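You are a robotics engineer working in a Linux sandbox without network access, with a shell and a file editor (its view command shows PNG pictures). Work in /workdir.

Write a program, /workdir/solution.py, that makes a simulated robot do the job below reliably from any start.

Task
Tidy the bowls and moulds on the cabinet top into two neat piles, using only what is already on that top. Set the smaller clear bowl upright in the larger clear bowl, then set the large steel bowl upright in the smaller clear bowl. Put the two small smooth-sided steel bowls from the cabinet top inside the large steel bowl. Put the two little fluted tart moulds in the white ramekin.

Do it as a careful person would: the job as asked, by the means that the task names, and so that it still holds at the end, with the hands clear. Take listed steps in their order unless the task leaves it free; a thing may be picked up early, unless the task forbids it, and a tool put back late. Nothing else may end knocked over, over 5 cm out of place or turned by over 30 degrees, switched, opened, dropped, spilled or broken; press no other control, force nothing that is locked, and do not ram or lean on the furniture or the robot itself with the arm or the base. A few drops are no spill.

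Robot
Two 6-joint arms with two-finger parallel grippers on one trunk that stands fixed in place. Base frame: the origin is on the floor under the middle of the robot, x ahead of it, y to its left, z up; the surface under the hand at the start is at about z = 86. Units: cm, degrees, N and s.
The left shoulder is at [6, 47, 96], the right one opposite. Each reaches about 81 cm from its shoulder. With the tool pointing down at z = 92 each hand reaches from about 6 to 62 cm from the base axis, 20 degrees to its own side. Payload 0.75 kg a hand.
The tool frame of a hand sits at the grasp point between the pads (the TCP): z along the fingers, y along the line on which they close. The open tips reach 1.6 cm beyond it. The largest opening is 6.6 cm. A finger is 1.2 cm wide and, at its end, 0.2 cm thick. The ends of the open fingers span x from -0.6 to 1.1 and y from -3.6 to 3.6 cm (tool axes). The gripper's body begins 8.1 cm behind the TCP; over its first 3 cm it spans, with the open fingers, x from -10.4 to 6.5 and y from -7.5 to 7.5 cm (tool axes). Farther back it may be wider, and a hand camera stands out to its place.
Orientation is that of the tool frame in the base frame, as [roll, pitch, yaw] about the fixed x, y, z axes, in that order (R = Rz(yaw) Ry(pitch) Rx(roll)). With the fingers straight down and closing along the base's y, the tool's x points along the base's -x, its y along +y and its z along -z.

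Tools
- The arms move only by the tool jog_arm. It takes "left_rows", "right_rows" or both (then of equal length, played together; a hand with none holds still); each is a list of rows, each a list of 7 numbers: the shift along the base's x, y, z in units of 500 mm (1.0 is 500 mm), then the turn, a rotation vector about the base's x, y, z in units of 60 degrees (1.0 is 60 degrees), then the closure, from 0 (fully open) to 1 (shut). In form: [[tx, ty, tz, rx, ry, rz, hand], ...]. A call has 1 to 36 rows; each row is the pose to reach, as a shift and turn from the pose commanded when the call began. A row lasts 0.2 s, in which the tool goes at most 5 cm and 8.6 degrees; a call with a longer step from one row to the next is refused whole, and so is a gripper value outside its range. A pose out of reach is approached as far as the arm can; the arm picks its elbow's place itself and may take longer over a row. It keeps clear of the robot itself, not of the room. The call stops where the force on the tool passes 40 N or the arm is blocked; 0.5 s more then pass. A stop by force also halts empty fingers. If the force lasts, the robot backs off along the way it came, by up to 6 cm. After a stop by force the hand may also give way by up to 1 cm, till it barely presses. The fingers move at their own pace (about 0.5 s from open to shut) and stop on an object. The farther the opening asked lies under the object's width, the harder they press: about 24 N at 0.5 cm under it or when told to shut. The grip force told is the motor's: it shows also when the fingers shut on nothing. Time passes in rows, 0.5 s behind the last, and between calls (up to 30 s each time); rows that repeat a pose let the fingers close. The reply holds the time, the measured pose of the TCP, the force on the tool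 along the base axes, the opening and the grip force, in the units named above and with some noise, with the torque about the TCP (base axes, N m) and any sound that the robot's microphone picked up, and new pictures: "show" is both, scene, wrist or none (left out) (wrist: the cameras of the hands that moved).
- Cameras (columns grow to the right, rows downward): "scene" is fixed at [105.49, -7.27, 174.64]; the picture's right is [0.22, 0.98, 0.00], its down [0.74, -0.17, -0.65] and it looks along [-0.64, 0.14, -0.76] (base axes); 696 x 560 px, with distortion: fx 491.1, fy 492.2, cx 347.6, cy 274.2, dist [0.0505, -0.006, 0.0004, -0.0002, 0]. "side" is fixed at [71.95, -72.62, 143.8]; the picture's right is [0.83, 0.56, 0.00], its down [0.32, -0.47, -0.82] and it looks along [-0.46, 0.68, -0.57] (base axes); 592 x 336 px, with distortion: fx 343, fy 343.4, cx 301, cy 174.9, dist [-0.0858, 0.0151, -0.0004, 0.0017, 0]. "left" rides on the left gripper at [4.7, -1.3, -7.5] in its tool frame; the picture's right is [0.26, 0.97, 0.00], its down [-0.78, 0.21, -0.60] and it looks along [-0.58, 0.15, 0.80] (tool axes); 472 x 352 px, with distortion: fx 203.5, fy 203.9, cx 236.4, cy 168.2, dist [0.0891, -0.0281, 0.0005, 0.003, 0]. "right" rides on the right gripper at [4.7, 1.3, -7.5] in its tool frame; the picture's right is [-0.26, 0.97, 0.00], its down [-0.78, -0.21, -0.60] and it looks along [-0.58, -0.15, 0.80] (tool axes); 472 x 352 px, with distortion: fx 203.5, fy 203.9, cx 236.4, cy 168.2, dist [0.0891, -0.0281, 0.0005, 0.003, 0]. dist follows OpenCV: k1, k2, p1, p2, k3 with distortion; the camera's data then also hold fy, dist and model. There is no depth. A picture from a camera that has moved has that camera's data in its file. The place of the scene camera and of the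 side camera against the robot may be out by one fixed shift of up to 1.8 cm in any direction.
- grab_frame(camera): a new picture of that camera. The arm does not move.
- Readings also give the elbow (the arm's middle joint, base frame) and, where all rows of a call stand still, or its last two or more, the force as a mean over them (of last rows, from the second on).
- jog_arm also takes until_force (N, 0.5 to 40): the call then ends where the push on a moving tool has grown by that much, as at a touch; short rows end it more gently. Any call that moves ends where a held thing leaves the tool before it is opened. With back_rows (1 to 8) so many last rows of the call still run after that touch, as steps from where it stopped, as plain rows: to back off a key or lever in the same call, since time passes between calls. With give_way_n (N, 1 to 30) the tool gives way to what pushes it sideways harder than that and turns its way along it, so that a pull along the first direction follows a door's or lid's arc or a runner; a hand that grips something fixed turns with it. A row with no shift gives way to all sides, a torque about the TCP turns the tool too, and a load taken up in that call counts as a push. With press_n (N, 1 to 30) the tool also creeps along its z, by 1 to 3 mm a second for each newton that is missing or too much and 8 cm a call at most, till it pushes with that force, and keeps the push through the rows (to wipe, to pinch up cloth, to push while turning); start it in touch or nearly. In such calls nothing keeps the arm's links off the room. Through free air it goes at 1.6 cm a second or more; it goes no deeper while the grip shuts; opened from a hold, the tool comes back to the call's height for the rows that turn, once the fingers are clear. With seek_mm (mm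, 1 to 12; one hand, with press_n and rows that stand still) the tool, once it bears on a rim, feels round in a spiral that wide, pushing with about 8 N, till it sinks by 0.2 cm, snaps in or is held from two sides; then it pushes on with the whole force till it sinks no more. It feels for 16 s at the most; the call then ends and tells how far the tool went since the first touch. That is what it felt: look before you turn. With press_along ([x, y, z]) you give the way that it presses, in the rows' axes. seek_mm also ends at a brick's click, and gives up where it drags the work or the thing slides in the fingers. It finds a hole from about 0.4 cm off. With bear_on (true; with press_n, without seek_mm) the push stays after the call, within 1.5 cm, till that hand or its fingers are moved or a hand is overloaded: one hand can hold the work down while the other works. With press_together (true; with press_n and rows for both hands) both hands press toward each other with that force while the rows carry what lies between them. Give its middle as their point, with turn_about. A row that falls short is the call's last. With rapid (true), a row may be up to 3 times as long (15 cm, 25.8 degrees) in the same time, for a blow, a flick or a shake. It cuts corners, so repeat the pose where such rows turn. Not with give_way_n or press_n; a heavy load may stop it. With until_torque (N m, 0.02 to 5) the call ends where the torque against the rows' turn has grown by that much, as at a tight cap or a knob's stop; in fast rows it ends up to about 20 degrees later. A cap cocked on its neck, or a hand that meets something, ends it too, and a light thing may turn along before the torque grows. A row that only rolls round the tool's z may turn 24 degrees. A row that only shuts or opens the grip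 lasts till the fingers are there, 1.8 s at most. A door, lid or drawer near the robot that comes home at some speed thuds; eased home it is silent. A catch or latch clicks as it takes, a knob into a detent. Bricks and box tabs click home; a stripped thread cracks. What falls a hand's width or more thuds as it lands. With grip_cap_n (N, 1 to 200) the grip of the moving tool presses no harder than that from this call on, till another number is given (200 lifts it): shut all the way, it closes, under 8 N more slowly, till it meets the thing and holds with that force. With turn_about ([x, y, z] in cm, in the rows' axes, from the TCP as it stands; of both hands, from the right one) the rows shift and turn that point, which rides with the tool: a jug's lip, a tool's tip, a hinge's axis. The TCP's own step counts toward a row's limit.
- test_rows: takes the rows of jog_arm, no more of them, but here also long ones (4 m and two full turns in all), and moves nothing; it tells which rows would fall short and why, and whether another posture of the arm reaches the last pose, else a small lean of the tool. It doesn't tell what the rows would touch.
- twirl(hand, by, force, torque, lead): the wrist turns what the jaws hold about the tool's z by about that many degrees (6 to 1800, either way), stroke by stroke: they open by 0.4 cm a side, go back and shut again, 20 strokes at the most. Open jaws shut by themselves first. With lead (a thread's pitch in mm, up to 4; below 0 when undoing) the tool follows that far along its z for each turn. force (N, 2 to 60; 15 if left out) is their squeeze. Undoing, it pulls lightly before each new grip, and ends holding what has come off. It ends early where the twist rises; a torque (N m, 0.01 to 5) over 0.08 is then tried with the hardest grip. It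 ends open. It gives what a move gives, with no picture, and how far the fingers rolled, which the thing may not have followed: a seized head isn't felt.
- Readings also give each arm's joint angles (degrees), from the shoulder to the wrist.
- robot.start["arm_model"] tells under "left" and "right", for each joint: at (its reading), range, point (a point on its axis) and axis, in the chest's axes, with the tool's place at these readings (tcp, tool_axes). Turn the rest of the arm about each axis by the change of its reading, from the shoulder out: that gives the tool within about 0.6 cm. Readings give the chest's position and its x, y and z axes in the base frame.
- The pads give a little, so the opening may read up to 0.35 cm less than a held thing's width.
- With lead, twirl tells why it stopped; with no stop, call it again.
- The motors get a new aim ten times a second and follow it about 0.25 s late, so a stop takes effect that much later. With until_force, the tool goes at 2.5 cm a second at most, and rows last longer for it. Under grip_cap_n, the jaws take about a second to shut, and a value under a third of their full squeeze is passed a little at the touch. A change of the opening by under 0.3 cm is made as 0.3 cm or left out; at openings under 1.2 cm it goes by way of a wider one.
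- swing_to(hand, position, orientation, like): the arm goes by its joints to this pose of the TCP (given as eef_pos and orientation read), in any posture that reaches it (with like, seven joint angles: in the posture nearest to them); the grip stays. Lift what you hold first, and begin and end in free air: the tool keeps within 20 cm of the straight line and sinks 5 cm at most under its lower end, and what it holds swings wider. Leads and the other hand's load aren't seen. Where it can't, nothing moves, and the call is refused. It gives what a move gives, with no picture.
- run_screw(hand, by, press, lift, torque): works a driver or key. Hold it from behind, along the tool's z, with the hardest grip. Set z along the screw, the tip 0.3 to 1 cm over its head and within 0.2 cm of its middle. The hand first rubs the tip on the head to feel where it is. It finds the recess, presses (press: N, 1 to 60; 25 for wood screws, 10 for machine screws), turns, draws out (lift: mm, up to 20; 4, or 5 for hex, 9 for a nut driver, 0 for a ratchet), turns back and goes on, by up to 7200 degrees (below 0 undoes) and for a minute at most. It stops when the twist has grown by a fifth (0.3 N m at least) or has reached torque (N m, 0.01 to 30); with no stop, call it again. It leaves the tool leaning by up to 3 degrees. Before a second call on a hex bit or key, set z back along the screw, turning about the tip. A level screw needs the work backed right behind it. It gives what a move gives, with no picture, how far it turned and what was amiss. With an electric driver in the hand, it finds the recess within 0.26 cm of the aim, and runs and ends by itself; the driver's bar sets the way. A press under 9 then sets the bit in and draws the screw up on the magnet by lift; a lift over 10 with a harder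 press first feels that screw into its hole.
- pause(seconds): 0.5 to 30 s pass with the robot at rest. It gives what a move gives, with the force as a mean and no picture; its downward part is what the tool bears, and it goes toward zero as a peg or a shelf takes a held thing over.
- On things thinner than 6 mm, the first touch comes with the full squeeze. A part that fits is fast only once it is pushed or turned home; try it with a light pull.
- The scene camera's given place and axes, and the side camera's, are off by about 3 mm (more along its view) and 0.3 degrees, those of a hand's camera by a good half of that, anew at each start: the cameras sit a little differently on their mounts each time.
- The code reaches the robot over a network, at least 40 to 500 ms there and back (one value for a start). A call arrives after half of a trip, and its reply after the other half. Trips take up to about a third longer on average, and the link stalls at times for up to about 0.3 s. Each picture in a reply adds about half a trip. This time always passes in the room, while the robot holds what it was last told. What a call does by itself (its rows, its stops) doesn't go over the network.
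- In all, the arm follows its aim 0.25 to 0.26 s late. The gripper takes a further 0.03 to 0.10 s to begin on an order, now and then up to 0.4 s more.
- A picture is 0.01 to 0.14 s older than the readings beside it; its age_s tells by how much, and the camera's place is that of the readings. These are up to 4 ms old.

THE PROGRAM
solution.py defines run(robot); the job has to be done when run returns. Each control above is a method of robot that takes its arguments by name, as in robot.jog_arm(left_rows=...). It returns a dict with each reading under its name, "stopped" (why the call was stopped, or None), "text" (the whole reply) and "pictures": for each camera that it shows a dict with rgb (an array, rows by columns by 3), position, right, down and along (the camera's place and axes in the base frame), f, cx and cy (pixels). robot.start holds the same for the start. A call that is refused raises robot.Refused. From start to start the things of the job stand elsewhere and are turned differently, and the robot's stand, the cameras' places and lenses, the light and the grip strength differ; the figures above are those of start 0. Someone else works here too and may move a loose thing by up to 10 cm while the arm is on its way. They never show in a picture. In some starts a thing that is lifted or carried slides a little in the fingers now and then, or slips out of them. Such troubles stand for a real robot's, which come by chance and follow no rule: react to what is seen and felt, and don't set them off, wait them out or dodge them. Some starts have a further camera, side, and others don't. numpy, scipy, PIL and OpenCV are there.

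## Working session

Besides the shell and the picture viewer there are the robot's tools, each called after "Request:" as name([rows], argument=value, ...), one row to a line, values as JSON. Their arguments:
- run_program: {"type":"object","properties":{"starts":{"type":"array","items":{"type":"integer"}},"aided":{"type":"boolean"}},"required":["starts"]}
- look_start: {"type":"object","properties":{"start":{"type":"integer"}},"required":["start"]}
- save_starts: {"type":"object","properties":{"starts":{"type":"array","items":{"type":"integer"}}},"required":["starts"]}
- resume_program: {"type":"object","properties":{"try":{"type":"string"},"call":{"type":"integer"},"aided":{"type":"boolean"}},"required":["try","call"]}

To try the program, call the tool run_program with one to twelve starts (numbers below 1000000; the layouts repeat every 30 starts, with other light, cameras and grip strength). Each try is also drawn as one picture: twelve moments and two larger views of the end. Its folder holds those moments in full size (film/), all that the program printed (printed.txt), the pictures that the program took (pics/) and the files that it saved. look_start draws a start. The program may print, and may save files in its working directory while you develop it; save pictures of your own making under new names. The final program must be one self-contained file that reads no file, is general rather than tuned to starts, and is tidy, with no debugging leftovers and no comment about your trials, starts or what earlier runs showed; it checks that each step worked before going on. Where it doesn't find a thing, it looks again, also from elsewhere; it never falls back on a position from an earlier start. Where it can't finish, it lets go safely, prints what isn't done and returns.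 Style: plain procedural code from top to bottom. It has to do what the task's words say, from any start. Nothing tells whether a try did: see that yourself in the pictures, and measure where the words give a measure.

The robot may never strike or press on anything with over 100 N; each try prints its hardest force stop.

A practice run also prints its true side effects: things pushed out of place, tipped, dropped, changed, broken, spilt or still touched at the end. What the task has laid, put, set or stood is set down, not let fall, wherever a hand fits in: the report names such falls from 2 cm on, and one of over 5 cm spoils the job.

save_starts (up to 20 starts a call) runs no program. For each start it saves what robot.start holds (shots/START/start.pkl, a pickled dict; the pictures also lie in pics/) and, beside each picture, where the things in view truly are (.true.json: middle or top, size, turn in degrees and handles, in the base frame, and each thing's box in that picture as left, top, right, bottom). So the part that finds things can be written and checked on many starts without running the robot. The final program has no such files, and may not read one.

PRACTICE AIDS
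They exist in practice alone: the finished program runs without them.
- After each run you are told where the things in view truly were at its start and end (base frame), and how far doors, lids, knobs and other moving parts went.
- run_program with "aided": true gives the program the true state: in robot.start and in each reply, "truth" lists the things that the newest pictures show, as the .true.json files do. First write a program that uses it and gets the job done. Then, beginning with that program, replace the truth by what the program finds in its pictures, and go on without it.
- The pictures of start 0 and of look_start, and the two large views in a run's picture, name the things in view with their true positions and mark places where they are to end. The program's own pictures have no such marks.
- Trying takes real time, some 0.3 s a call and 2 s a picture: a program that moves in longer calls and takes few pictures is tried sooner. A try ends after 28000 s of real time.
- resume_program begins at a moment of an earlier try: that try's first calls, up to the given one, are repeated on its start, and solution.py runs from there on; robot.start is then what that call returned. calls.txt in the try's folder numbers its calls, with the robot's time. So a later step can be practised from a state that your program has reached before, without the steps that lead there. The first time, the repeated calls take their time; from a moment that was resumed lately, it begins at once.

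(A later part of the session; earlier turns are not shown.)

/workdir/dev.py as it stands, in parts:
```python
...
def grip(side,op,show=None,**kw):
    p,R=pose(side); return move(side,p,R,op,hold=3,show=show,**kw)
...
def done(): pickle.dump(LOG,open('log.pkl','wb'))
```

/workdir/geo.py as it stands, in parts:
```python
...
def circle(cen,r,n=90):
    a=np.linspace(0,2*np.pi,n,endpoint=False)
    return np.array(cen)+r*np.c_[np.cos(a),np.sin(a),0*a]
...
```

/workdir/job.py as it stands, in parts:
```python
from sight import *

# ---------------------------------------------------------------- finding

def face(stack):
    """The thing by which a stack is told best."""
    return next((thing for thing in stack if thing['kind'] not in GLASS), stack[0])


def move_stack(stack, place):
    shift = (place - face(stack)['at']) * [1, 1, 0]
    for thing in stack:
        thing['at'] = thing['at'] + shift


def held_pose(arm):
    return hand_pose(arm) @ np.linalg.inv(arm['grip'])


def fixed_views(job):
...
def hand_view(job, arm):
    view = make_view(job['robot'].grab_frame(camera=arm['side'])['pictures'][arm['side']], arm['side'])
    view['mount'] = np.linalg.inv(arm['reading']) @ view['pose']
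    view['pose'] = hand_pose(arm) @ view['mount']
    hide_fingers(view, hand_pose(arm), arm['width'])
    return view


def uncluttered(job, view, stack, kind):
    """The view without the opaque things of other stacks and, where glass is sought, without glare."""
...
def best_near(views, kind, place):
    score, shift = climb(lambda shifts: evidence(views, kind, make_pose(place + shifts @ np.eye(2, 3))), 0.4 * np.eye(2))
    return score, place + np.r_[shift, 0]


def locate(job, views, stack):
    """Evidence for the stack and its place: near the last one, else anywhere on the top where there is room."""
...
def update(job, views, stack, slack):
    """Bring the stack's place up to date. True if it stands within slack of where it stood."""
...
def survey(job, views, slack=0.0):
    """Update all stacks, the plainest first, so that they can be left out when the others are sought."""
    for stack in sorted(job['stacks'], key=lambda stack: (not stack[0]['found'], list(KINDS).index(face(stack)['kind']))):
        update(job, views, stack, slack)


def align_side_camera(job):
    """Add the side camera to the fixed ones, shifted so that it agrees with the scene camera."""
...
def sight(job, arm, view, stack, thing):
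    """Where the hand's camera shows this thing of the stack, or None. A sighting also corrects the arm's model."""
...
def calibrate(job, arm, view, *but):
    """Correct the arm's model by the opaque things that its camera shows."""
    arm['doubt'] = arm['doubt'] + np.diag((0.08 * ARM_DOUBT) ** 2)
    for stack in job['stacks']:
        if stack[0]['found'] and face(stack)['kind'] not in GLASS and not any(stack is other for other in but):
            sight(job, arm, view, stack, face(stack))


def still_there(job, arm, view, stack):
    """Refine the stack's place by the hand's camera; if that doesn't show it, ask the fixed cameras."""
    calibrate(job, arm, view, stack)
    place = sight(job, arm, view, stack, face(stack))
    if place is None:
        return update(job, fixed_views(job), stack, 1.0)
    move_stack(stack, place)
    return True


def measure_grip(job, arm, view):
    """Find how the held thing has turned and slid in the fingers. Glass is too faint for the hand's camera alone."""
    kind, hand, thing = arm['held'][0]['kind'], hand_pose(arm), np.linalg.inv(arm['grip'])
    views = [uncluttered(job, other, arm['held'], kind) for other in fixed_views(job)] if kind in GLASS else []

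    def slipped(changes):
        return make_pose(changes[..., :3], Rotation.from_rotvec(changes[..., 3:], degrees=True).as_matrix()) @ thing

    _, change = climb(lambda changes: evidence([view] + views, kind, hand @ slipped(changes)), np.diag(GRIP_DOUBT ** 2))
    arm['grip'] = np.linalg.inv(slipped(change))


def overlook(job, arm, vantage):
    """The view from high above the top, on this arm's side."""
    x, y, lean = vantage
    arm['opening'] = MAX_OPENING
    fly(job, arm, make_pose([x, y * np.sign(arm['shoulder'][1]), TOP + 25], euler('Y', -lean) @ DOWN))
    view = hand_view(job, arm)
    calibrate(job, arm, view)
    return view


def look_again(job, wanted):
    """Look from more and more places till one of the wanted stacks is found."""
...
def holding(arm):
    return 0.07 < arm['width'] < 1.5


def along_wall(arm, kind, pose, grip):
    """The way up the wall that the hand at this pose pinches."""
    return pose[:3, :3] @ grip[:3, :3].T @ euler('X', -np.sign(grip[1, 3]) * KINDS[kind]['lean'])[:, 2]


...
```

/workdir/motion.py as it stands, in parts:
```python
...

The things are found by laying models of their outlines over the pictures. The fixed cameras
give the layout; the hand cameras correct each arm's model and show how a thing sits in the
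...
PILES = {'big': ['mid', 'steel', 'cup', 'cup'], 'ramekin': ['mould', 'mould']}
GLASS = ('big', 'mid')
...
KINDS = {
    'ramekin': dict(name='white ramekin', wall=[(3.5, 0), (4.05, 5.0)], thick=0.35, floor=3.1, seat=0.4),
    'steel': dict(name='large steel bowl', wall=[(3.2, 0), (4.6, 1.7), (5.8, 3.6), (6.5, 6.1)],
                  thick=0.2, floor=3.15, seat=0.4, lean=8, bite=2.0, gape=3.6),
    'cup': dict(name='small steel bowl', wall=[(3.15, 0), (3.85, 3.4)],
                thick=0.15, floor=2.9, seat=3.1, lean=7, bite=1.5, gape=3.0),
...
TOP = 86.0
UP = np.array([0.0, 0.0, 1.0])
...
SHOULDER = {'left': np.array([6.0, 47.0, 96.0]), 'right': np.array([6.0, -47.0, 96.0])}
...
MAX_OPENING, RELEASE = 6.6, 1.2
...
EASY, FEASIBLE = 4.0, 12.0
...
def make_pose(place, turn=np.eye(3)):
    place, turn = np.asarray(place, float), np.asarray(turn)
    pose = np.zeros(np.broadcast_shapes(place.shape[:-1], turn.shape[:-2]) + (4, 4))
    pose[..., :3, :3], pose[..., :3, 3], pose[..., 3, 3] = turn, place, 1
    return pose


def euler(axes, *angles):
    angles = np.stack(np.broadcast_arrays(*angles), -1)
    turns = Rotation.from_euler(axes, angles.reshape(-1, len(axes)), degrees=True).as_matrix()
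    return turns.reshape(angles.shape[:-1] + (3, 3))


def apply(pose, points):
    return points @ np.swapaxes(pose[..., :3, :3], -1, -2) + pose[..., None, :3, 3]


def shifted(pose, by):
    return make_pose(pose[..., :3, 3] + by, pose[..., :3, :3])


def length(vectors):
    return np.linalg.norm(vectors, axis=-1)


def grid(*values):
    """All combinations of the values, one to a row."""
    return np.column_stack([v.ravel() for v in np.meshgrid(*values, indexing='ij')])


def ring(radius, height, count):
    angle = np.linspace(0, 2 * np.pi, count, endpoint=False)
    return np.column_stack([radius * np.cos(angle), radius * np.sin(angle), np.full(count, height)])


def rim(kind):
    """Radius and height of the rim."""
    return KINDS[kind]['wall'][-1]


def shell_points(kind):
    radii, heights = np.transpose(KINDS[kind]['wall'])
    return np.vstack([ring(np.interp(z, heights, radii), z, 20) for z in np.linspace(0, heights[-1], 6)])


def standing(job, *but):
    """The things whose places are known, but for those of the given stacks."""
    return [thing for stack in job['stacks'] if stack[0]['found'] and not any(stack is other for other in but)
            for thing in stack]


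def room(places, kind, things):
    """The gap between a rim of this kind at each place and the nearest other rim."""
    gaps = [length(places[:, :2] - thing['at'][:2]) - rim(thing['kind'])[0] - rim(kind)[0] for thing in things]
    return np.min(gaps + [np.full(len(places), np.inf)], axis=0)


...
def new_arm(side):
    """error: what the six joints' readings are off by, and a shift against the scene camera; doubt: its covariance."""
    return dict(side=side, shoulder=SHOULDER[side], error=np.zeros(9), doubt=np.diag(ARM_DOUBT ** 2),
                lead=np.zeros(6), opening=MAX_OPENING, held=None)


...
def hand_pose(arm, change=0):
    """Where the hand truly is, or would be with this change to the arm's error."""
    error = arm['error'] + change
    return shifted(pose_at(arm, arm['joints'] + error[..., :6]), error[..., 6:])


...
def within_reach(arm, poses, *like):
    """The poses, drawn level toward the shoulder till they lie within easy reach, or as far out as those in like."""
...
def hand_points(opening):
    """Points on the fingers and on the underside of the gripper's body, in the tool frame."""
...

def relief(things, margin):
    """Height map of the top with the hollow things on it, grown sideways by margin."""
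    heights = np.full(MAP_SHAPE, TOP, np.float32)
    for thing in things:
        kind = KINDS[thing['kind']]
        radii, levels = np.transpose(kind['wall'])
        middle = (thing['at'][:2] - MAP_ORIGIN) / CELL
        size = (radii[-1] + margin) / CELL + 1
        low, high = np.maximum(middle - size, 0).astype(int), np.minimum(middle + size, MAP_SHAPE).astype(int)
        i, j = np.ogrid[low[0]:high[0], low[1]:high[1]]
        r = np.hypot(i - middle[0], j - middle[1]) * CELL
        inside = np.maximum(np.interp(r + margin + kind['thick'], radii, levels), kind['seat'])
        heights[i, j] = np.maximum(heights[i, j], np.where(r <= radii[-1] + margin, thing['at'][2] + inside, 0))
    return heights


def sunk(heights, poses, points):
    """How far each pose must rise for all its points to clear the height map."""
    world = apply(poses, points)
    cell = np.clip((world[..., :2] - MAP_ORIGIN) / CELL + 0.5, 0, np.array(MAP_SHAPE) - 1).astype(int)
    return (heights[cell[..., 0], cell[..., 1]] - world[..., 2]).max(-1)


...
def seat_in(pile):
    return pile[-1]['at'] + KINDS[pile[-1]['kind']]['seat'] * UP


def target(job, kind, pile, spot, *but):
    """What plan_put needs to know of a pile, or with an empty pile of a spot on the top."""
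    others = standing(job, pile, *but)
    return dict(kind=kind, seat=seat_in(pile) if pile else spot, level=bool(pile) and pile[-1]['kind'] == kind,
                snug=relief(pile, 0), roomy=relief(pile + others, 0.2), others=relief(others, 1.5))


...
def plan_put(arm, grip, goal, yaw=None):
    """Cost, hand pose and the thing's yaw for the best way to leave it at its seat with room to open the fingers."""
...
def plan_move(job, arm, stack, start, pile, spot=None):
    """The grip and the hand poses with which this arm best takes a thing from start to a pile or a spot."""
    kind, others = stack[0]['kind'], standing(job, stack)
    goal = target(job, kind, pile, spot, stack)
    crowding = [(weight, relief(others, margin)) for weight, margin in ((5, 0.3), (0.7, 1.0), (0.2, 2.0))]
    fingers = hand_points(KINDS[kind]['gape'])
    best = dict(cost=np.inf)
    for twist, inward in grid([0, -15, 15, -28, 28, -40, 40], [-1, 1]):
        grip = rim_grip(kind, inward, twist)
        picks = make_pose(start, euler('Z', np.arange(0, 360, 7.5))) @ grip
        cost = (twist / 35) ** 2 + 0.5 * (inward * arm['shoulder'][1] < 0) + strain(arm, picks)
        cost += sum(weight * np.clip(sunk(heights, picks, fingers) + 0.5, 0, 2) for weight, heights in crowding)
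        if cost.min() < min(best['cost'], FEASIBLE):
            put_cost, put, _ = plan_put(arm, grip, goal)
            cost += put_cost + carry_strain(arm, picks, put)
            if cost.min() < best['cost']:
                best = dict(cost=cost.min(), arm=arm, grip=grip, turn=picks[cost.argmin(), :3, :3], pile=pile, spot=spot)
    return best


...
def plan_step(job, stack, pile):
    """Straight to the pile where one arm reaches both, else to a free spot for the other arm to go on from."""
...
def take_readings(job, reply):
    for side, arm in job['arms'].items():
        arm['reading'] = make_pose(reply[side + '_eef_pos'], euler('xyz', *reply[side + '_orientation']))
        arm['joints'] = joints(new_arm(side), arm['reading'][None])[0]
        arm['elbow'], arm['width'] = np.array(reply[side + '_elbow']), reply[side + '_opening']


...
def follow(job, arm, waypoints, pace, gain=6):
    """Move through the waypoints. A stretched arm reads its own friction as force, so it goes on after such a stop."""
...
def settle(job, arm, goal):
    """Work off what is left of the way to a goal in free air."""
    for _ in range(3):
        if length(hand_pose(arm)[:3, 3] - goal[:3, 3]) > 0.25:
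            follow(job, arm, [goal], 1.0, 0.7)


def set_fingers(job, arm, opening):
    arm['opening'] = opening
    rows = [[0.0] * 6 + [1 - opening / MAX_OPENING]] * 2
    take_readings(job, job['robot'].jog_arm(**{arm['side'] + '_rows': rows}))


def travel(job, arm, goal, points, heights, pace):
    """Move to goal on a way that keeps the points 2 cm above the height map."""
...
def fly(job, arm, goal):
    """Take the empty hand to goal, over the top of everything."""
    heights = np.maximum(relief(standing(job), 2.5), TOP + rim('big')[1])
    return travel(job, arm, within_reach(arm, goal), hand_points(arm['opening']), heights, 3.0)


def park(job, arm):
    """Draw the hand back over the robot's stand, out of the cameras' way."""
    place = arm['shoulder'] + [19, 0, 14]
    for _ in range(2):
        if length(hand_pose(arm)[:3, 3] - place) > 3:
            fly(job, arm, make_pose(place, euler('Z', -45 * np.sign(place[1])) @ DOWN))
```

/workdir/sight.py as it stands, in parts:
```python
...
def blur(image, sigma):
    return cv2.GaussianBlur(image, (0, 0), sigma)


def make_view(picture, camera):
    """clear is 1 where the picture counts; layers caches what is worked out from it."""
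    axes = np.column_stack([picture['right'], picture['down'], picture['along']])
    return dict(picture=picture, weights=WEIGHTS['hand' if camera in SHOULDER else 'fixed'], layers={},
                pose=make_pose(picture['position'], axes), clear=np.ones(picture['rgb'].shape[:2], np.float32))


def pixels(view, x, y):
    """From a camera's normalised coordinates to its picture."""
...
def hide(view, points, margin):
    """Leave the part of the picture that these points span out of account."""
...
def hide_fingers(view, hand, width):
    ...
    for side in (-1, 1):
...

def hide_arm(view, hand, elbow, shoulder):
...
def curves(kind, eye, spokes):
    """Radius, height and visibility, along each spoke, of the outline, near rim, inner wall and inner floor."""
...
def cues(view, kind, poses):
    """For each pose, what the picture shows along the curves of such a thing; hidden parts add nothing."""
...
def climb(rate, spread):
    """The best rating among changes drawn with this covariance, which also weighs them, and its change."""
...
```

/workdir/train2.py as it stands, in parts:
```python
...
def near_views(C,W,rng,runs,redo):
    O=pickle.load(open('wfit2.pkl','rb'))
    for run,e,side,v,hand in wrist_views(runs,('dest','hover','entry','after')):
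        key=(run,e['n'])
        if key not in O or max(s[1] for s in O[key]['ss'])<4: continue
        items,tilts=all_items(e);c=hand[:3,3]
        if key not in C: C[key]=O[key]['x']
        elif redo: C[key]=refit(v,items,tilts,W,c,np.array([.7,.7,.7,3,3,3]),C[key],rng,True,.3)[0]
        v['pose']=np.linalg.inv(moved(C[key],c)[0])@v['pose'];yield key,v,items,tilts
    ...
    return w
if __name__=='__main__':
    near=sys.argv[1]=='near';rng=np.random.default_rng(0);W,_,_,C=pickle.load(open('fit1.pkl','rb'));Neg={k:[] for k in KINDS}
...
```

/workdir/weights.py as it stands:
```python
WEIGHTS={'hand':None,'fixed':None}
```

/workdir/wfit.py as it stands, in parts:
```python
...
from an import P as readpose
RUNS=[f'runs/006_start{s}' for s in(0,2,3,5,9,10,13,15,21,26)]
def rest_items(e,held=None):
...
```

```bash
cd /workdir && python3 - <<'E'
s=open('motion.py').read()
s=s.replace('''def relief(things, margin):
    """Height map of the top with the hollow things on it, grown sideways by margin."""''','''def relief(things, margin, hollow=True):
    """Height map of the top with the things on it, grown sideways by margin."""''')
s=s.replace("inside = np.maximum(np.interp(r + margin + kind['thick'], radii, levels), kind['seat'])","inside = np.maximum(np.interp(r + margin + kind['thick'], radii, levels), kind['seat'] if hollow else levels[-1])")
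s=s.replace("best = dict(cost=cost.min(), arm=arm, grip=grip, turn=picks[cost.argmin(), :3, :3], pile=pile, spot=spot)","best = dict(cost=cost.min(), arm=arm, grip=grip, pick=picks[cost.argmin()], put=put, pile=pile, spot=spot)")
s=s.replace("heights = np.maximum(relief(standing(job), 2.5), TOP + rim('big')[1])","heights = np.maximum(relief(standing(job), 2.5, False), TOP + rim('big')[1])")
open('motion.py','w').write(s)
s=open('job.py').read()
s=s.replace("from sight import *\n","""from sight import *
ABSENT, SEEN, SURE = -2.0, 2.0, 4.0
GRIP_DOUBT = np.array([0.35, 0.15, 0.4, 4.0, 7.0, 5.0])
VANTAGES = [(40, 18, 0), (54, 30, 25), (52, 10, 35)]
""")
a=s.index("def still_there");b=s.index("def measure_grip")
s=s[:a]+'''def refine(job, arm, view, stack):
    """Take the stack's place from the hand's camera. False if that doesn't show it."""
    calibrate(job, arm, view, stack)
    place = sight(job, arm, view, stack, face(stack))
    if place is not None:
        move_stack(stack, place)
    return place is not None


def still_there(job, arm, view, stack):
    return refine(job, arm, view, stack) or update(job, fixed_views(job), stack, 1.0)


'''+s[b:]
a=s.index("def along_wall")
s=s[:a]+'''def along_wall(kind, pose, grip):
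    """The way up the wall that the hand at this pose pinches."""
    return pose[:3, :3] @ grip[:3, :3].T @ euler('X', -np.sign(grip[1, 3]) * KINDS[kind]['lean'])[:, 2]


def inspect(job, arm, kind, place, turn):
    """The view of a thing from the hand, turned as given and drawn back till the fingers don't hide it."""
    radius, height = rim(kind)
    backs = 2.2 * radius + 1.5 + np.arange(12.0)
    poses = within_reach(arm, make_pose(place + height * UP - 0.6 * turn[:, 0] - np.outer(backs, turn[:, 2]), turn))
    rise = np.maximum(sunk(relief(standing(job), 2.5, False), poses, hand_points(arm['opening'])) + 2, 0)
    fly(job, arm, shifted(poses[rise.argmin()], rise.min() * UP))
    return hand_view(job, arm)


def pick_poses(thing, plan):
    """The hand's poses with the fingertips just above the rim, and down at the wall."""
    pick = make_pose(thing['at'], plan['pick'][:3, :3] @ plan['grip'][:3, :3].T) @ plan['grip']
    entry = shifted(pick, (KINDS[thing['kind']]['bite'] + 1.2) * along_wall(thing['kind'], pick, plan['grip']))
    return within_reach(plan['arm'], entry, pick), pick


def pick_up(job, stack, plan):
    """Pinch the thing's wall and lift it. False, with the hand empty and off the thing, if that didn't work."""
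    arm, thing = plan['arm'], stack[0]
    arm['opening'] = gape = KINDS[thing['kind']]['gape']
    view = inspect(job, arm, thing['kind'], thing['at'], plan['pick'][:3, :3])
    if not still_there(job, arm, view, stack) or not follow(job, arm, pick_poses(thing, plan)[:1], 1.2):
        return False
    if not still_there(job, arm, hand_view(job, arm), stack):
        return False
    entry, pick = pick_poses(thing, plan)
    settle(job, arm, entry)
    astride = follow(job, arm, [pick], 0.8) and hand_pose(arm)[2, 3] < pick[2, 3] + 0.8
    if astride:
        set_fingers(job, arm, 0)
    if not astride or not holding(arm):
        set_fingers(job, arm, gape)
        follow(job, arm, [entry], 1.0)
        return False
    thing['found'], arm['held'], arm['grip'] = False, stack, plan['grip']
    follow(job, arm, [within_reach(arm, shifted(hand_pose(arm), 3 * UP), pick)], 1.0)
    return True


def carry(job, arm, put):
    """Bring the held thing over its place, keeping it low but clear of everything."""
    points = np.vstack([hand_points(0), apply(np.linalg.inv(arm['grip']), shell_points(arm['held'][0]['kind']))])
    heights, above = relief(standing(job), 2.0, False), put
    for _ in range(3):
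        above = within_reach(arm, shifted(above, max(sunk(heights, above, points) + 2, 0) * UP), put)
    return travel(job, arm, above, points, heights, 2.0) and holding(arm)


def lower(job, arm, put):
    """Straight down to put. False if the thing caught on something on the way."""
    high, low = (within_reach(arm, shifted(put, rise * UP), put)
                 for rise in (hand_pose(arm)[2, 3] - put[2, 3], min(hand_pose(arm)[2, 3] - put[2, 3], 3.5)))
    if not follow(job, arm, [high, low], 0.8) or hand_pose(arm)[2, 3] > low[2, 3] + 1.2:
        return False
    settle(job, arm, low)
    return follow(job, arm, [put], 0.7) and hand_pose(arm)[2, 3] < put[2, 3] + 1.2


def let_go(job, arm):
    """Open the fingers just enough and draw them up off the wall."""
    thing, place = arm['held'][0], held_pose(arm)[:3, 3]
    thing['at'] = np.array([place[0], place[1], TOP])
    out = (along_wall(thing['kind'], hand_pose(arm), arm['grip']) + UP) / 2
    set_fingers(job, arm, RELEASE)
    arm['held'], hand = None, hand_pose(arm)
    clear = max(TOP + rim('big')[1] + 3 - hand[2, 3], 4)
    follow(job, arm, within_reach(arm, shifted(hand, np.array([3 * out, 3 * out + (clear - 3) * UP])), hand), 1.0)


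def put_down(job, arm, pile, spot):
    """Set the held thing into the pile, or with an empty pile onto the top at spot. False if it wasn't set down."""
    thing, kind = arm['held'][0], arm['held'][0]['kind']
    for attempt in range(4):
        there = pile[0]['found'] if pile else room(spot[None], kind, standing(job))[0] > -1.5
        cost, put, yaw = plan_put(arm, arm['grip'], target(job, kind, pile, spot))
        if not there or cost > FEASIBLE or not holding(arm):
            break
        if not carry(job, arm, put):
            continue
        view = hand_view(job, arm)
        measure_grip(job, arm, view)
        if pile and not still_there(job, arm, view, pile):
            continue
        _, put, _ = plan_put(arm, arm['grip'], target(job, kind, pile, spot), yaw)
        seated = lower(job, arm, put)
        if holding(arm) and (seated or (attempt > 1 and hand_pose(arm)[2, 3] < put[2, 3] + 3)):
            let_go(job, arm)
            thing['found'] = not pile
            return True
    return False


def give_up_hold(job, arm):
    """Let go of what may still be held, once it is down on whatever lies under it."""
    if holding(arm):
        drop = sunk(relief(standing(job), 0), held_pose(arm), shell_points(arm['held'][0]['kind']))
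        follow(job, arm, [shifted(hand_pose(arm), min(drop, 0) * UP)], 0.8)
    let_go(job, arm)


def join_pile(job, stack, plan, set_down):
    """See where the thing that has left the hand is now, and count it to the pile if it lies there."""
    arm, pile, thing, kind = plan['arm'], plan['pile'], stack[0], stack[0]['kind']
    view = inspect(job, arm, kind, seat_in(pile), plan['put'][:3, :3])
    refine(job, arm, view, pile)
    park(job, arm)
    views = fixed_views(job)
    telling = [view] + views if face(pile)['kind'] in GLASS else [view]
    inside, place = best_near([uncluttered(job, each, pile, kind) for each in telling], kind, seat_in(pile))
    astray, _ = locate(job, views, stack)
    if astray < max(inside, SEEN) and (set_down or inside > SURE):
        thing.update(found=True, at=place if inside > SEEN else seat_in(pile), confirmed=inside > 0)
        job['stacks'] = [other for other in job['stacks'] if other is not stack]
        pile.append(thing)
    return views


def transfer(job, stack, plan):
    """Carry out the plan as far as it goes; it ends with the hand empty and parked, and all places up to date."""
    arm, views = plan['arm'], None
    if pick_up(job, stack, plan):
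        if holding(arm):
            measure_grip(job, arm, hand_view(job, arm))
            survey(job, fixed_views(job), 1.0)
        set_down = put_down(job, arm, plan['pile'], plan['spot'])
        if not set_down and not put_down(job, arm, [], stack[0]['at']):
            give_up_hold(job, arm)
        if plan['pile'] and plan['pile'][0]['found'] and not stack[0]['found']:
            views = join_pile(job, stack, plan, set_down)
    park(job, arm)
    survey(job, views or fixed_views(job))


def add_to_pile(job, pile, kind):
    """Bring one more thing of this kind into the pile."""
    count = len(pile)
    for _ in range(6):
        loose = look_again(job, [stack for stack in job['stacks'] if stack[0]['kind'] == kind])
        if not loose or not look_again(job, [pile]):
            break
        loose.sort(key=lambda stack: (stack[0]['tries'] // 3, length(stack[0]['at'] - pile[0]['at'])))
        for stack in loose:
            plan = plan_step(job, stack, pile)
            if plan:
                stack[0]['tries'] += 1
                transfer(job, stack, plan)
                break
        if not plan or len(pile) > count:
            break
    return len(pile) > count


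def take_stock(job):
    """Find the things, and tie the side camera and both arms to the scene camera."""
    for arm in job['arms'].values():
        park(job, arm)
    survey(job, fixed_views(job))
    if 'side' in job['robot'].start['pictures']:
        align_side_camera(job)
        survey(job, fixed_views(job))
    for arm in job['arms'].values():
        overlook(job, arm, VANTAGES[0])
        park(job, arm)
    rims = [thing['at'] + ring(rim(thing['kind'])[0], 0, 16) for thing in standing(job)]
    job['known_top'] = cv2.convexHull(np.vstack(rims + [[[50, 0, TOP]]])[:, :2].astype(np.float32))


def run(robot):
    kinds = [kind for base, contents in PILES.items() for kind in [base] + contents]
    job = dict(robot=robot, arms={side: new_arm(side) for side in SHOULDER}, camera_shifts={'scene': np.zeros(3)},
               stacks=[[dict(kind=kind, at=TOP * UP, found=False, tries=0)] for kind in kinds])
    take_readings(job, robot.start)
    take_stock(job)
    for base, contents in PILES.items():
        pile = next(stack for stack in job['stacks'] if stack[0]['kind'] == base)
        for kind in contents:
            if not add_to_pile(job, pile, kind):
                break
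        for thing in pile[1:]:
            if not thing['confirmed']:
                print(f"A {KINDS[thing['kind']]['name']} was set into its pile, but could not be made out there.")
        for kind in contents[len(pile) - 1:]:
            print(f"Not done: a {KINDS[kind]['name']} is not in the pile on the {KINDS[base]['name']}.")
'''
open('job.py','w').write(s)
E
cat > logger.py <<'E'
import pickle, cv2, numpy as np, sys, copy
KN={20.0:'big',17.0:'mid',13.0:'steel',8.0:'ramekin',7.6:'cup',6.4:'mould'}
class Logged:
    def __init__(s,robot):
        s.r=robot; s.start=robot.start; s.Refused=robot.Refused; s.f=open('log.pkl','wb'); s.n=0; s.job=None; s.notes=[]
        s.last=robot.start; s.write(robot.start,None)
    def where(s):
        f=sys._getframe(2);o=[]
        while f:
            if 'job' in f.f_locals and isinstance(f.f_locals['job'],dict): s.job=f.f_locals['job'];o.append(f.f_code.co_name)
            f=f.f_back
        return [n for n in o[::-1] if n not in('run','add_to_pile','transfer','play','wrapper')]
    def write(s,r,call):
        e={k:v for k,v in s.last.items() if k not in('pictures','truth','arm_model')}
        e.update({k:v for k,v in r.items() if k not in('pictures','arm_model')})
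        e['pictures']={c:dict(p,rgb=cv2.imencode('.png',p['rgb'],[16,1])[1]) for c,p in r.get('pictures',{}).items()}
        e['tag']='/'.join(s.where()); e['call']=call; e['n']=s.n; e['notes']=s.notes; s.notes=[]
        if s.job: e['arms']=copy.deepcopy(s.job['arms']); e['stacks']=copy.deepcopy(s.job['stacks']); e['shifts']=dict(s.job['camera_shifts'])
        pickle.dump(e,s.f); s.f.flush(); s.n+=1; s.truth=r.get('truth')
    def jog_arm(s,**k):
        r=s.r.jog_arm(**k); s.last=r; s.write(r,k); return r
    def grab_frame(s,**k):
        r=s.r.grab_frame(**k); s.write(r,k); return r
def load(path,pics=True):
    L=[];f=open(path if path.endswith('.pkl') else path+'/log.pkl','rb')
    while True:
        try: e=pickle.load(f)
        except Exception: return L
        L.append(e)
def pic(e,cam):
    p=e['pictures'][cam]; return dict(p,rgb=cv2.imdecode(p['rgb'],1))
def objs(truth,kind=None):
    return [dict(t,kind=KN[t['size'][0]]) for t in truth or [] if 'centre' in t and 'size' in t and t['size'][0] in KN and kind in(None,KN[t['size'][0]])]
def watched(module,R,names):
    def slim(x):
        if isinstance(x,dict): return {k:slim(v) for k,v in x.items() if k in('kind','at','found','cost','grip','pick','put','spot','side','error','confirmed','pose','arm','seat')}
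        if isinstance(x,(list,tuple)): return [slim(v) for v in x]
        return copy.deepcopy(x) if isinstance(x,(np.ndarray,np.generic,float,int,str,bool,type(None))) else None
    def wrap(name,f):
        def wrapper(*a):
            before=slim(a);r=f(*a);R.notes.append(dict(f=name,before=before,after=slim(a),r=slim(r),by=sys._getframe(1).f_code.co_name));return r
        return wrapper
    for n in names: setattr(module,n,wrap(n,getattr(module,n)))
E
cat > dev_solution.py <<'E'
import sys; sys.path.insert(0,'/workdir')
import importlib.util, logger
def run(robot):
    spec=importlib.util.spec_from_file_location('built','/workdir/built.py');B=importlib.util.module_from_spec(spec);spec.loader.exec_module(B)
    R=logger.Logged(robot)
    logger.watched(B,R,'climb sight best_near locate measure_grip plan_step pick_up put_down lower carry join_pile'.split())
    try: B.run(R)
    finally: R.write({},None)
E
cat > build.py <<'E'
import re,sys,shutil
m=open('motion.py').read();s=open('sight.py').read();j=open('job.py').read();w=open('weights.py').read()
cut=lambda t:(t[:t.index('# -----')],t[t.index('# -----'):])
(mh,mb),(sh,sb),(jh,jb)=cut(m),cut(s),cut(j)
strip=lambda h:'\n'.join(l for l in h.split('\n') if not l.startswith('from ')).strip('\n')
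out='\n\n'.join([mh.rstrip('\n'),strip(jh),strip(sh),w.strip('\n')])+'\n\n\n'+'\n\n\n'.join(x.strip('\n') for x in(mb,sb,jb))+'\n'
open('built.py','w').write(out)
shutil.copy('built.py' if sys.argv[1:]==['final'] else 'dev_solution.py','solution.py')
print(len(out.split('\n')),'lines; longest',max(map(len,out.split('\n'))))
E
cat > data.py <<'E'
from job import *
from logger import *
import json,glob,pickle,os,sys,time
np.set_printoptions(precision=2,suppress=True,linewidth=220)
def shot_things(s):
    G={};big=None
    for f in glob.glob(f'shots/{s}/pics/*.true.json'):
        T=json.load(open(f))['things']
        for t in objs(T):
            if abs(t['foot_top_z'][0]-86)<.3 and 20<t['centre'][0]<85 and abs(t['centre'][1])<60: G[(t['kind'],tuple(t['centre']))]=dict(kind=t['kind'],at=np.array([*t['centre'][:2],86.]))
        for t in T:
            if t['name']=='glass bowl' and t['size'][0]==8.1: big=t['top']
    G=list(G.values())
    if big and not any(t['kind']=='big' for t in G): G.append(dict(kind='big',at=np.array([*big[:2],86.])))
    return G
def shot(s): return pickle.load(open(f'shots/{s}/start.pkl','rb'))
def project(view,P):
    x,y,z=apply(np.linalg.inv(view['pose']),P).T;return np.column_stack(pixels(view,x/np.maximum(z,.3),y/np.maximum(z,.3)))
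def readpose(e,side): return make_pose(e[side+'_eef_pos'],euler('xyz',*e[side+'_orientation']))
def draw(view,items,scale=1,col=None):
    im=cv2.resize(view['picture']['rgb'][:,:,::-1]*(0.6+0.4*view['clear'][...,None]),None,fx=scale,fy=scale,interpolation=cv2.INTER_CUBIC).clip(0,255).astype(np.uint8)
    sp=ring(1,0,36)
    for kind,pose in items:
        r,z,seen=curves(kind,apply(np.linalg.inv(pose),view['pose'][None,:3,3]),sp)
        for i,c in ((0,(0,255,0)),(1,(0,0,255)),(3,(255,0,255))):
            for a,b in project(view,apply(pose,r[0,i,:,None]*sp+z[0,i,:,None]*UP))[seen[0,i]]:
                if abs(a)<3000 and abs(b)<3000: cv2.circle(im,(int((a+.5)*scale),int((b+.5)*scale)),1,c,-1)
    return im
def moved(x,about):
    x=np.atleast_2d(x)
    return make_pose(about+x[:,:3],Rotation.from_rotvec(x[:,3:6],degrees=True).as_matrix())@make_pose(-about)
def true_items(e):
    return [(t['kind'],make_pose(np.array(t['centre'])-rim(t['kind'])[1]/2*UP),t['tilt']) for t in objs(e.get('truth')) if 20<t['centre'][0]<85 and abs(t['centre'][1])<60 and t['centre'][2]>86]
E
cat > train.py <<'E'
from data import *
from scipy.optimize import minimize
from scipy.ndimage import maximum_filter
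from scipy.special import expit,logsumexp
CON={'mid':'big','steel':'mid','cup':'steel','mould':'ramekin'}
OLD=[f'runs/006_start{s}' for s in(0,2,3,5,9,10,13,15,21,26)]
def chunk(v,k,P): return np.vstack([cues(v,k,P[i:i+1500]) for i in range(0,len(P),1500)])
def close(p,q): return length(p[:2,3]-q[:2,3])<3
def occl(v,items,kind,p0=None):
    v=dict(v,clear=v['clear'].copy())
    if kind in GLASS: v['clear']*=blur(v['picture']['rgb'].max(2),2)<240
    for k,p,_ in items:
        if k not in GLASS and (not close(p,p0) if p0 is not None else kind in GLASS): hide(v,apply(p,shell_points(k)),2)
    return v
def usable(items,k,p,near):
    mates=[(kk,q) for kk,q,_ in items if q is not p and close(p,q)]
    if k in GLASS: return all(kk in GLASS for kk,q in mates)
    if k in('cup','mould'): return not mates or (near and not any(kk==k and q[2,3]>p[2,3] for kk,q in mates))
    return True
def positives(v,items,kind,rng,near,src):
    out=[]
    for k,p,tl in items:
        ray=v['pose'][:3,3]-p[:3,3];dist=length(ray);ray/=dist
        if k!=kind or tl>(5 if near else 8) or not usable(items,k,p,near) or (near and dist>50) or ray[2]<(.5 if near else .42): continue
        d=rng.normal(size=(70,3))*rng.choice([.15,.35,.7],(70,1));d[0]=0
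        if not near: d[:,2]=0
        F=cues(occl(v,items,k,p),k,shifted(p,d+near*1.5*np.outer(d@ray,ray)))
        if F[0,0]>.3: out.append((F,d,src,p))
    return out
def negatives(v,items,kind,w,near):
    c=v['pose'][:3,3];h=max(min(c[2]-86,30),12);box=(c[0]-h,c[0]+h,c[1]-h,c[1]+h) if near else (22,86,-56,56);step=h/32 if near else .7
    xs,ys=np.arange(box[0],box[1],step),np.arange(box[2],box[3],step)
    G=grid(xs,ys,[86.]);vm=occl(v,items,kind);F=chunk(vm,kind,make_pose(G));sc=F@w
    for k,p,_ in items:
        if k==kind: sc[length(G[:,:2]-p[:2,3])<(2 if p[2,3]<86.3 else 9)]=-99
    sc[F[:,0]<.1]=-99
    m=sc.reshape(len(xs),-1);pk=np.flatnonzero((maximum_filter(m,3)==m).ravel()&(sc>-99));pk=pk[np.argsort(-sc[pk])][:12 if near else 25]
    ok=np.flatnonzero(sc>-99);out=[F[pk],F[np.random.choice(ok,4)]] if len(ok) else [F[:0]]
    for k,p,_ in items:
        if near or kind in('mid','steel'):
            same=[q for kk,q,_ in items if kk==kind and length(q[:2,3]-p[:2,3])<4]
            if (CON.get(kind)==k and not same) or (k==kind in('cup','mould') and len(same)==1 and p[2,3]>86.25):
                F=cues(vm,kind,shifted(p,np.random.normal(size=(300,3))*[.5,.5,0]+KINDS[k]['seat']*UP));out.append(F[np.argsort(-F@w)[:2]])
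    return np.vstack(out)
def fit(Pos,N,lam=1.0,l2=.006):
    A=np.array([p[0] for p in Pos]).astype(float);D=np.array([p[1] for p in Pos]);N=N.astype(float)
    T=np.exp(-.5*(D**2).sum(2)/.13**2);T/=T.sum(1,keepdims=True);P=np.einsum('nk,nkf->nf',T,A)
    def f(w):
        sp=P@w;sn=N@w;vp=P[:,0];vn=np.maximum(N[:,0],.3)
        a=np.logaddexp(0,4*vp-sp);b=np.logaddexp(0,sn+2*vn);S=A@w;Z=logsumexp(S,1)
        g=-expit(4*vp-sp)@P+.25*expit(sn+2*vn)@N+lam*(np.einsum('nk,nkf->f',np.exp(S-Z[:,None]),A)-P.sum(0))
        return (a.sum()+.25*b.sum()+lam*(Z-sp).sum())/len(P)+l2*w@w/20,g/len(P)+l2*w/10
    return minimize(f,np.zeros(A.shape[2]),jac=True,method='L-BFGS-B').x
def report(k,Pos,Neg,w):
    sp=np.array([(p[0]@w).max() for p in Pos]);e=np.array([length(p[1][(p[0]@w).argmax()]) for p in Pos]);sn=np.sort(Neg@w)[::-1]
    print(k,len(sp),'pos',np.percentile(sp,[0,2,10,50]).round(1),'neg',sn[[0,3,10,50]].round(1),'err',np.percentile(e,[50,90,99]).round(2).tolist(),flush=True)
def refit(v,items,W,c,sig,x0,near,spread):
    vv=dict(v,pose=np.linalg.inv(moved(x0,c)[0])@v['pose'])
    use=[(k,p,occl(vv,items,k,p)['clear']) for k,p,tl in items if tl<5 and usable(items,k,p,near)]
    use=[(k,p,m) for k,p,m in use if cues(dict(vv,clear=m),k,p[None])[0,0]>.1]
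    if not use: return x0,0
    sc,x=climb(lambda X:sum(np.logaddexp(cues(dict(v,clear=m),k,moved(X+x0,c)@p)@W[k],-5) for k,p,m in use)-.5*(((X+x0)/sig)**2).sum(1),np.diag((sig*spread)**2));return x+x0,sc
def far_views(C,W,runs,redo):
    sig=np.array([.8,.8,.8,.2,.2,.2]);done=set()
    def fin(key,cam,p,items,e):
        v=make_view(p,cam);c=v['pose'][:3,3]
        for s in SHOULDER: hide_arm(v,readpose(e,s),np.array(e[s+'_elbow']),SHOULDER[s])
        if key not in C or (redo and key not in done): C[key]=refit(v,items,W,c,sig,C.get(key,np.zeros(6)),False,.4 if key in C else 1)[0]
        done.add(key);v['pose']=np.linalg.inv(moved(C[key],c)[0])@v['pose'];return v
    for s in sorted(map(int,os.listdir('shots'))):
        S=shot(s);items=[(t['kind'],make_pose(t['at']),0) for t in shot_things(s)]
        for cam in('scene','side'):
            if cam in S['pictures']: yield (s,cam),fin((s,cam),cam,S['pictures'][cam],items,S),items
    for run in runs:
        for e in load(run):
            for cam in('scene','side'):
                old=e['tag']=='survey' and not(run[-6:]=='start0' and 170<e['n']<360)
                if cam in e['pictures'] and (old or e['tag'].endswith('join_pile/fixed_views') or e['tag']=='take_stock/fixed_views' and e['n']<6):
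                    items=true_items(e)
                    if len(items)>=6: yield (run,e['n'],cam),fin((run,cam),cam,pic(e,cam),items,e),items
def near_views(C,W,runs,redo):
    O=pickle.load(open('wfit2.pkl','rb'));sig=np.array([.7,.7,.7,3,3,3])
    for run in runs:
        L=load(run)
        for e in L:
            for side in SHOULDER:
                key=(run,e['n'])
                if side not in e['pictures'] or not e['n']: continue
                if run in OLD and (e['tag'] not in('dest','hover','entry','after') or key not in O or max(s[1] for s in O[key]['ss'])<4): continue
                if run not in OLD and e['arms'][side]['held']: continue
                v=make_view(pic(e,side),side);hand=readpose(e,side);hide_fingers(v,hand,e[side+'_opening']);items=true_items(e);c=hand[:3,3]
                if key not in C:
                    if run in OLD: C[key]=O[key]['x']
                    else:
                        arm=dict(e['arms'][side],error=L[e['n']+1]['arms'][side]['error']);M=hand@np.linalg.inv(hand_pose(arm))
                        x0=np.r_[apply(M,c[None])[0]-c,Rotation.from_matrix(M[:3,:3]).as_rotvec(degrees=True)];x0[:2]+=frame_shift(L)
                        C[key]=refit(v,items,W,c,sig*2,x0,True,.25)[0]
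                elif redo: C[key]=refit(v,items,W,c,sig*1.5,C[key],True,.2)[0]
                v['pose']=np.linalg.inv(moved(C[key],c)[0])@v['pose'];yield key,v,items
def frame_shift(L):
    e=[e for e in L if 'overlook' in e['tag']][0];T=true_items([e for e in L if 'scene' in e['pictures'] and e['n']][0])
    return np.median([min((s[0]['at'][:2]-p[:2,3] for k,p,_ in T if k==s[0]['kind']),key=length,default=np.zeros(2)) for s in e['stacks']],0)
if __name__=='__main__':
    m=sys.argv[1];near=m=='hand';rng=np.random.default_rng(0);runs=OLD+sorted(r for g in sys.argv[2:] for r in glob.glob(f'runs/{g}*'))
    if os.path.exists(f'w_{m}.pkl'): W,_,_,C=pickle.load(open(f'w_{m}.pkl','rb'))
    else:
        C=pickle.load(open('fit_near.pkl' if near else 'fit_far.pkl','rb'))[3];W={k:np.array([-15,16,14,0,0,8,0,0,0,0,0,0,0,6,3,0,8*(k in GLASS),0,0,-12.]) for k in KINDS}
    Neg={k:[] for k in KINDS}
    for rnd in range(3):
        Pos={k:[] for k in KINDS}
        for i,(key,v,items) in enumerate((near_views if near else far_views)(C,W,runs,rnd==1)):
            for k in KINDS:
                Pos[k]+=positives(v,items,k,rng,near,key)
                if i%3==rnd: Neg[k].append(negatives(v,items,k,W[k],near))
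        for k in KINDS:
            W[k]=fit(Pos[k],np.vstack(Neg[k]))
            if rnd==2: report(k,Pos[k],np.vstack(Neg[k]),W[k])
    pickle.dump((W,Pos,Neg,C),open(f'w_{m}.pkl','wb'))
E
cat > mkw.py <<'E'
import pickle,numpy as np
s='''# What each cue counts toward the log odds of a thing. For its outline, near rim, inner wall and inner
# floor in turn: being in sight, an edge along it, texture, light. Then, across the outline: the step in
# tint, the step in light and its size, and the texture outside.
WEIGHTS = {
'''
for m in('fixed','hand'):
    W=pickle.load(open(f'w_{m}.pkl','rb'))[0];s+=f"    '{m}': {{\n"
    for k,w in W.items(): s+=f"        '{k}': [{', '.join(str(int(x)) for x in np.round(w))}],\n"
    s+='    },\n'
open('weights.py','w').write(s+'}\n');print(s)
E
export OMP_NUM_THREADS=1 OPENBLAS_NUM_THREADS=1; python3 train.py hand > /tmp/n.txt 2>&1 & python3 train.py fixed > /tmp/f.txt 2>&1; wait; cat /tmp/n.txt /tmp/f.txt; python3 mkw.py; python3 build.py
```

```text
ramekin 68 pos [-2.9 -1.1  2.4  6.9] neg [ 1.8  0.6  0.2 -1. ] err [0.04, 0.25, 0.35]
steel 73 pos [-7.4 -4.5  2.8  9. ] neg [ 1.1  0.5  0.  -0.4] err [0.0, 0.27, 0.69]
cup 109 pos [-5.3 -0.9  2.3  5.7] neg [7.8 6.4 4.2 0.5] err [0.0, 0.39, 1.69]
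mould 99 pos [-7.8 -2.9  0.4  5.4] neg [4.7 3.9 2.6 0.4] err [0.0, 0.31, 1.91]
big 10 pos [-7.1 -5.9 -0.7  3. ] neg [ 0.6  0.2 -0.6 -1.6] err [0.04, 0.58, 0.96]
mid 32 pos [-7.5 -4.7 -2.1  1.2] neg [ 1.5  0.4  0.  -0.7] err [0.0, 0.24, 1.31]
ramekin 191 pos [2.4 4.  5.  8.8] neg [10.7  8.6  7.8 -0.7] err [0.19, 0.37, 0.54]
steel 212 pos [ 2.   4.2  6.2 11.5] neg [ 3.2  1.8  0.  -0.9] err [0.18, 0.36, 0.47]
cup 261 pos [-8.6  0.8  4.1  9.1] neg [ 5.3  2.2  0.8 -0.5] err [0.19, 0.37, 0.72]
mould 372 pos [-6.5 -0.6  3.5  7.5] neg [5.1 2.3 1.5 0.1] err [0.12, 0.27, 1.65]
big 71 pos [-8.8 -6.  -1.2  6.3] neg [ 9.6  7.6  5.6 -0.1] err [0.11, 0.25, 0.35]
mid 103 pos [-3.1 -0.4  1.8 10.1] neg [ 3.3  2.3  0.7 -0.9] err [0.12, 0.27, 0.43]
# What each cue counts toward the log odds of a thing. For its outline, near rim, inner wall and inner
# floor in turn: being in sight, an edge along it, texture, light. Then, across the outline: the step in
# tint, the step in light and its size, and the texture outside.
WEIGHTS = {
    'fixed': {
        'ramekin': [-28, 18, 2, 8, -3, 23, 8, 9, 8, -2, 4, 7, -7, -3, -2, 2, -3, 2, -5, 1],
        'steel': [-29, 11, 10, -2, -5, 6, 11, 3, 3, 12, 7, -7, -5, -1, 8, 1, -9, -1, 0, -8],
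        'cup': [-26, 9, 12, -1, -8, 5, 10, 2, 2, -6, 1, -1, 0, 8, 7, -3, -10, 2, 4, -13],
        'mould': [-23, 12, 12, 0, -5, 13, 9, 10, 6, -18, 6, 10, -2, 10, 6, -1, -2, 1, 0, -13],
        'big': [-40, 19, 16, 4, -1, 21, 10, -1, 6, -7, 0, 7, 3, 4, 5, -1, 19, -11, -3, -13],
        'mid': [-37, 31, 11, 3, -2, 19, 15, 0, 2, -1, 5, 7, 1, 4, 7, 0, 23, -7, -15, -13],
    },
    'hand': {
        'ramekin': [-37, 28, 3, 2, -7, 25, 4, 10, 1, 6, 1, 11, -4, 3, 4, 2, 5, 7, -11, 1],
        'steel': [-31, 18, 3, 4, -8, 7, 4, -1, -7, 23, 4, -5, -5, 12, 0, 1, -10, -4, -3, -3],
        'cup': [-32, 9, 14, 2, -9, 16, 7, 1, -1, -4, 8, -8, -6, 22, -3, -2, -6, 2, 5, -8],
        'mould': [-28, 14, 7, 0, -6, 13, 10, 6, 4, -24, 3, 2, -2, 18, -2, 1, -3, 4, -3, -1],
        'big': [-40, 44, 0, 29, -5, 10, 16, 11, 4, 7, -5, 5, -5, 16, -3, 3, 31, -14, -26, -23],
        'mid': [-28, 32, -1, 16, -13, 19, 9, 3, 1, 7, -1, 8, -1, 22, -7, 5, 18, -4, -21, -7],
    },

974 lines; longest 122
```

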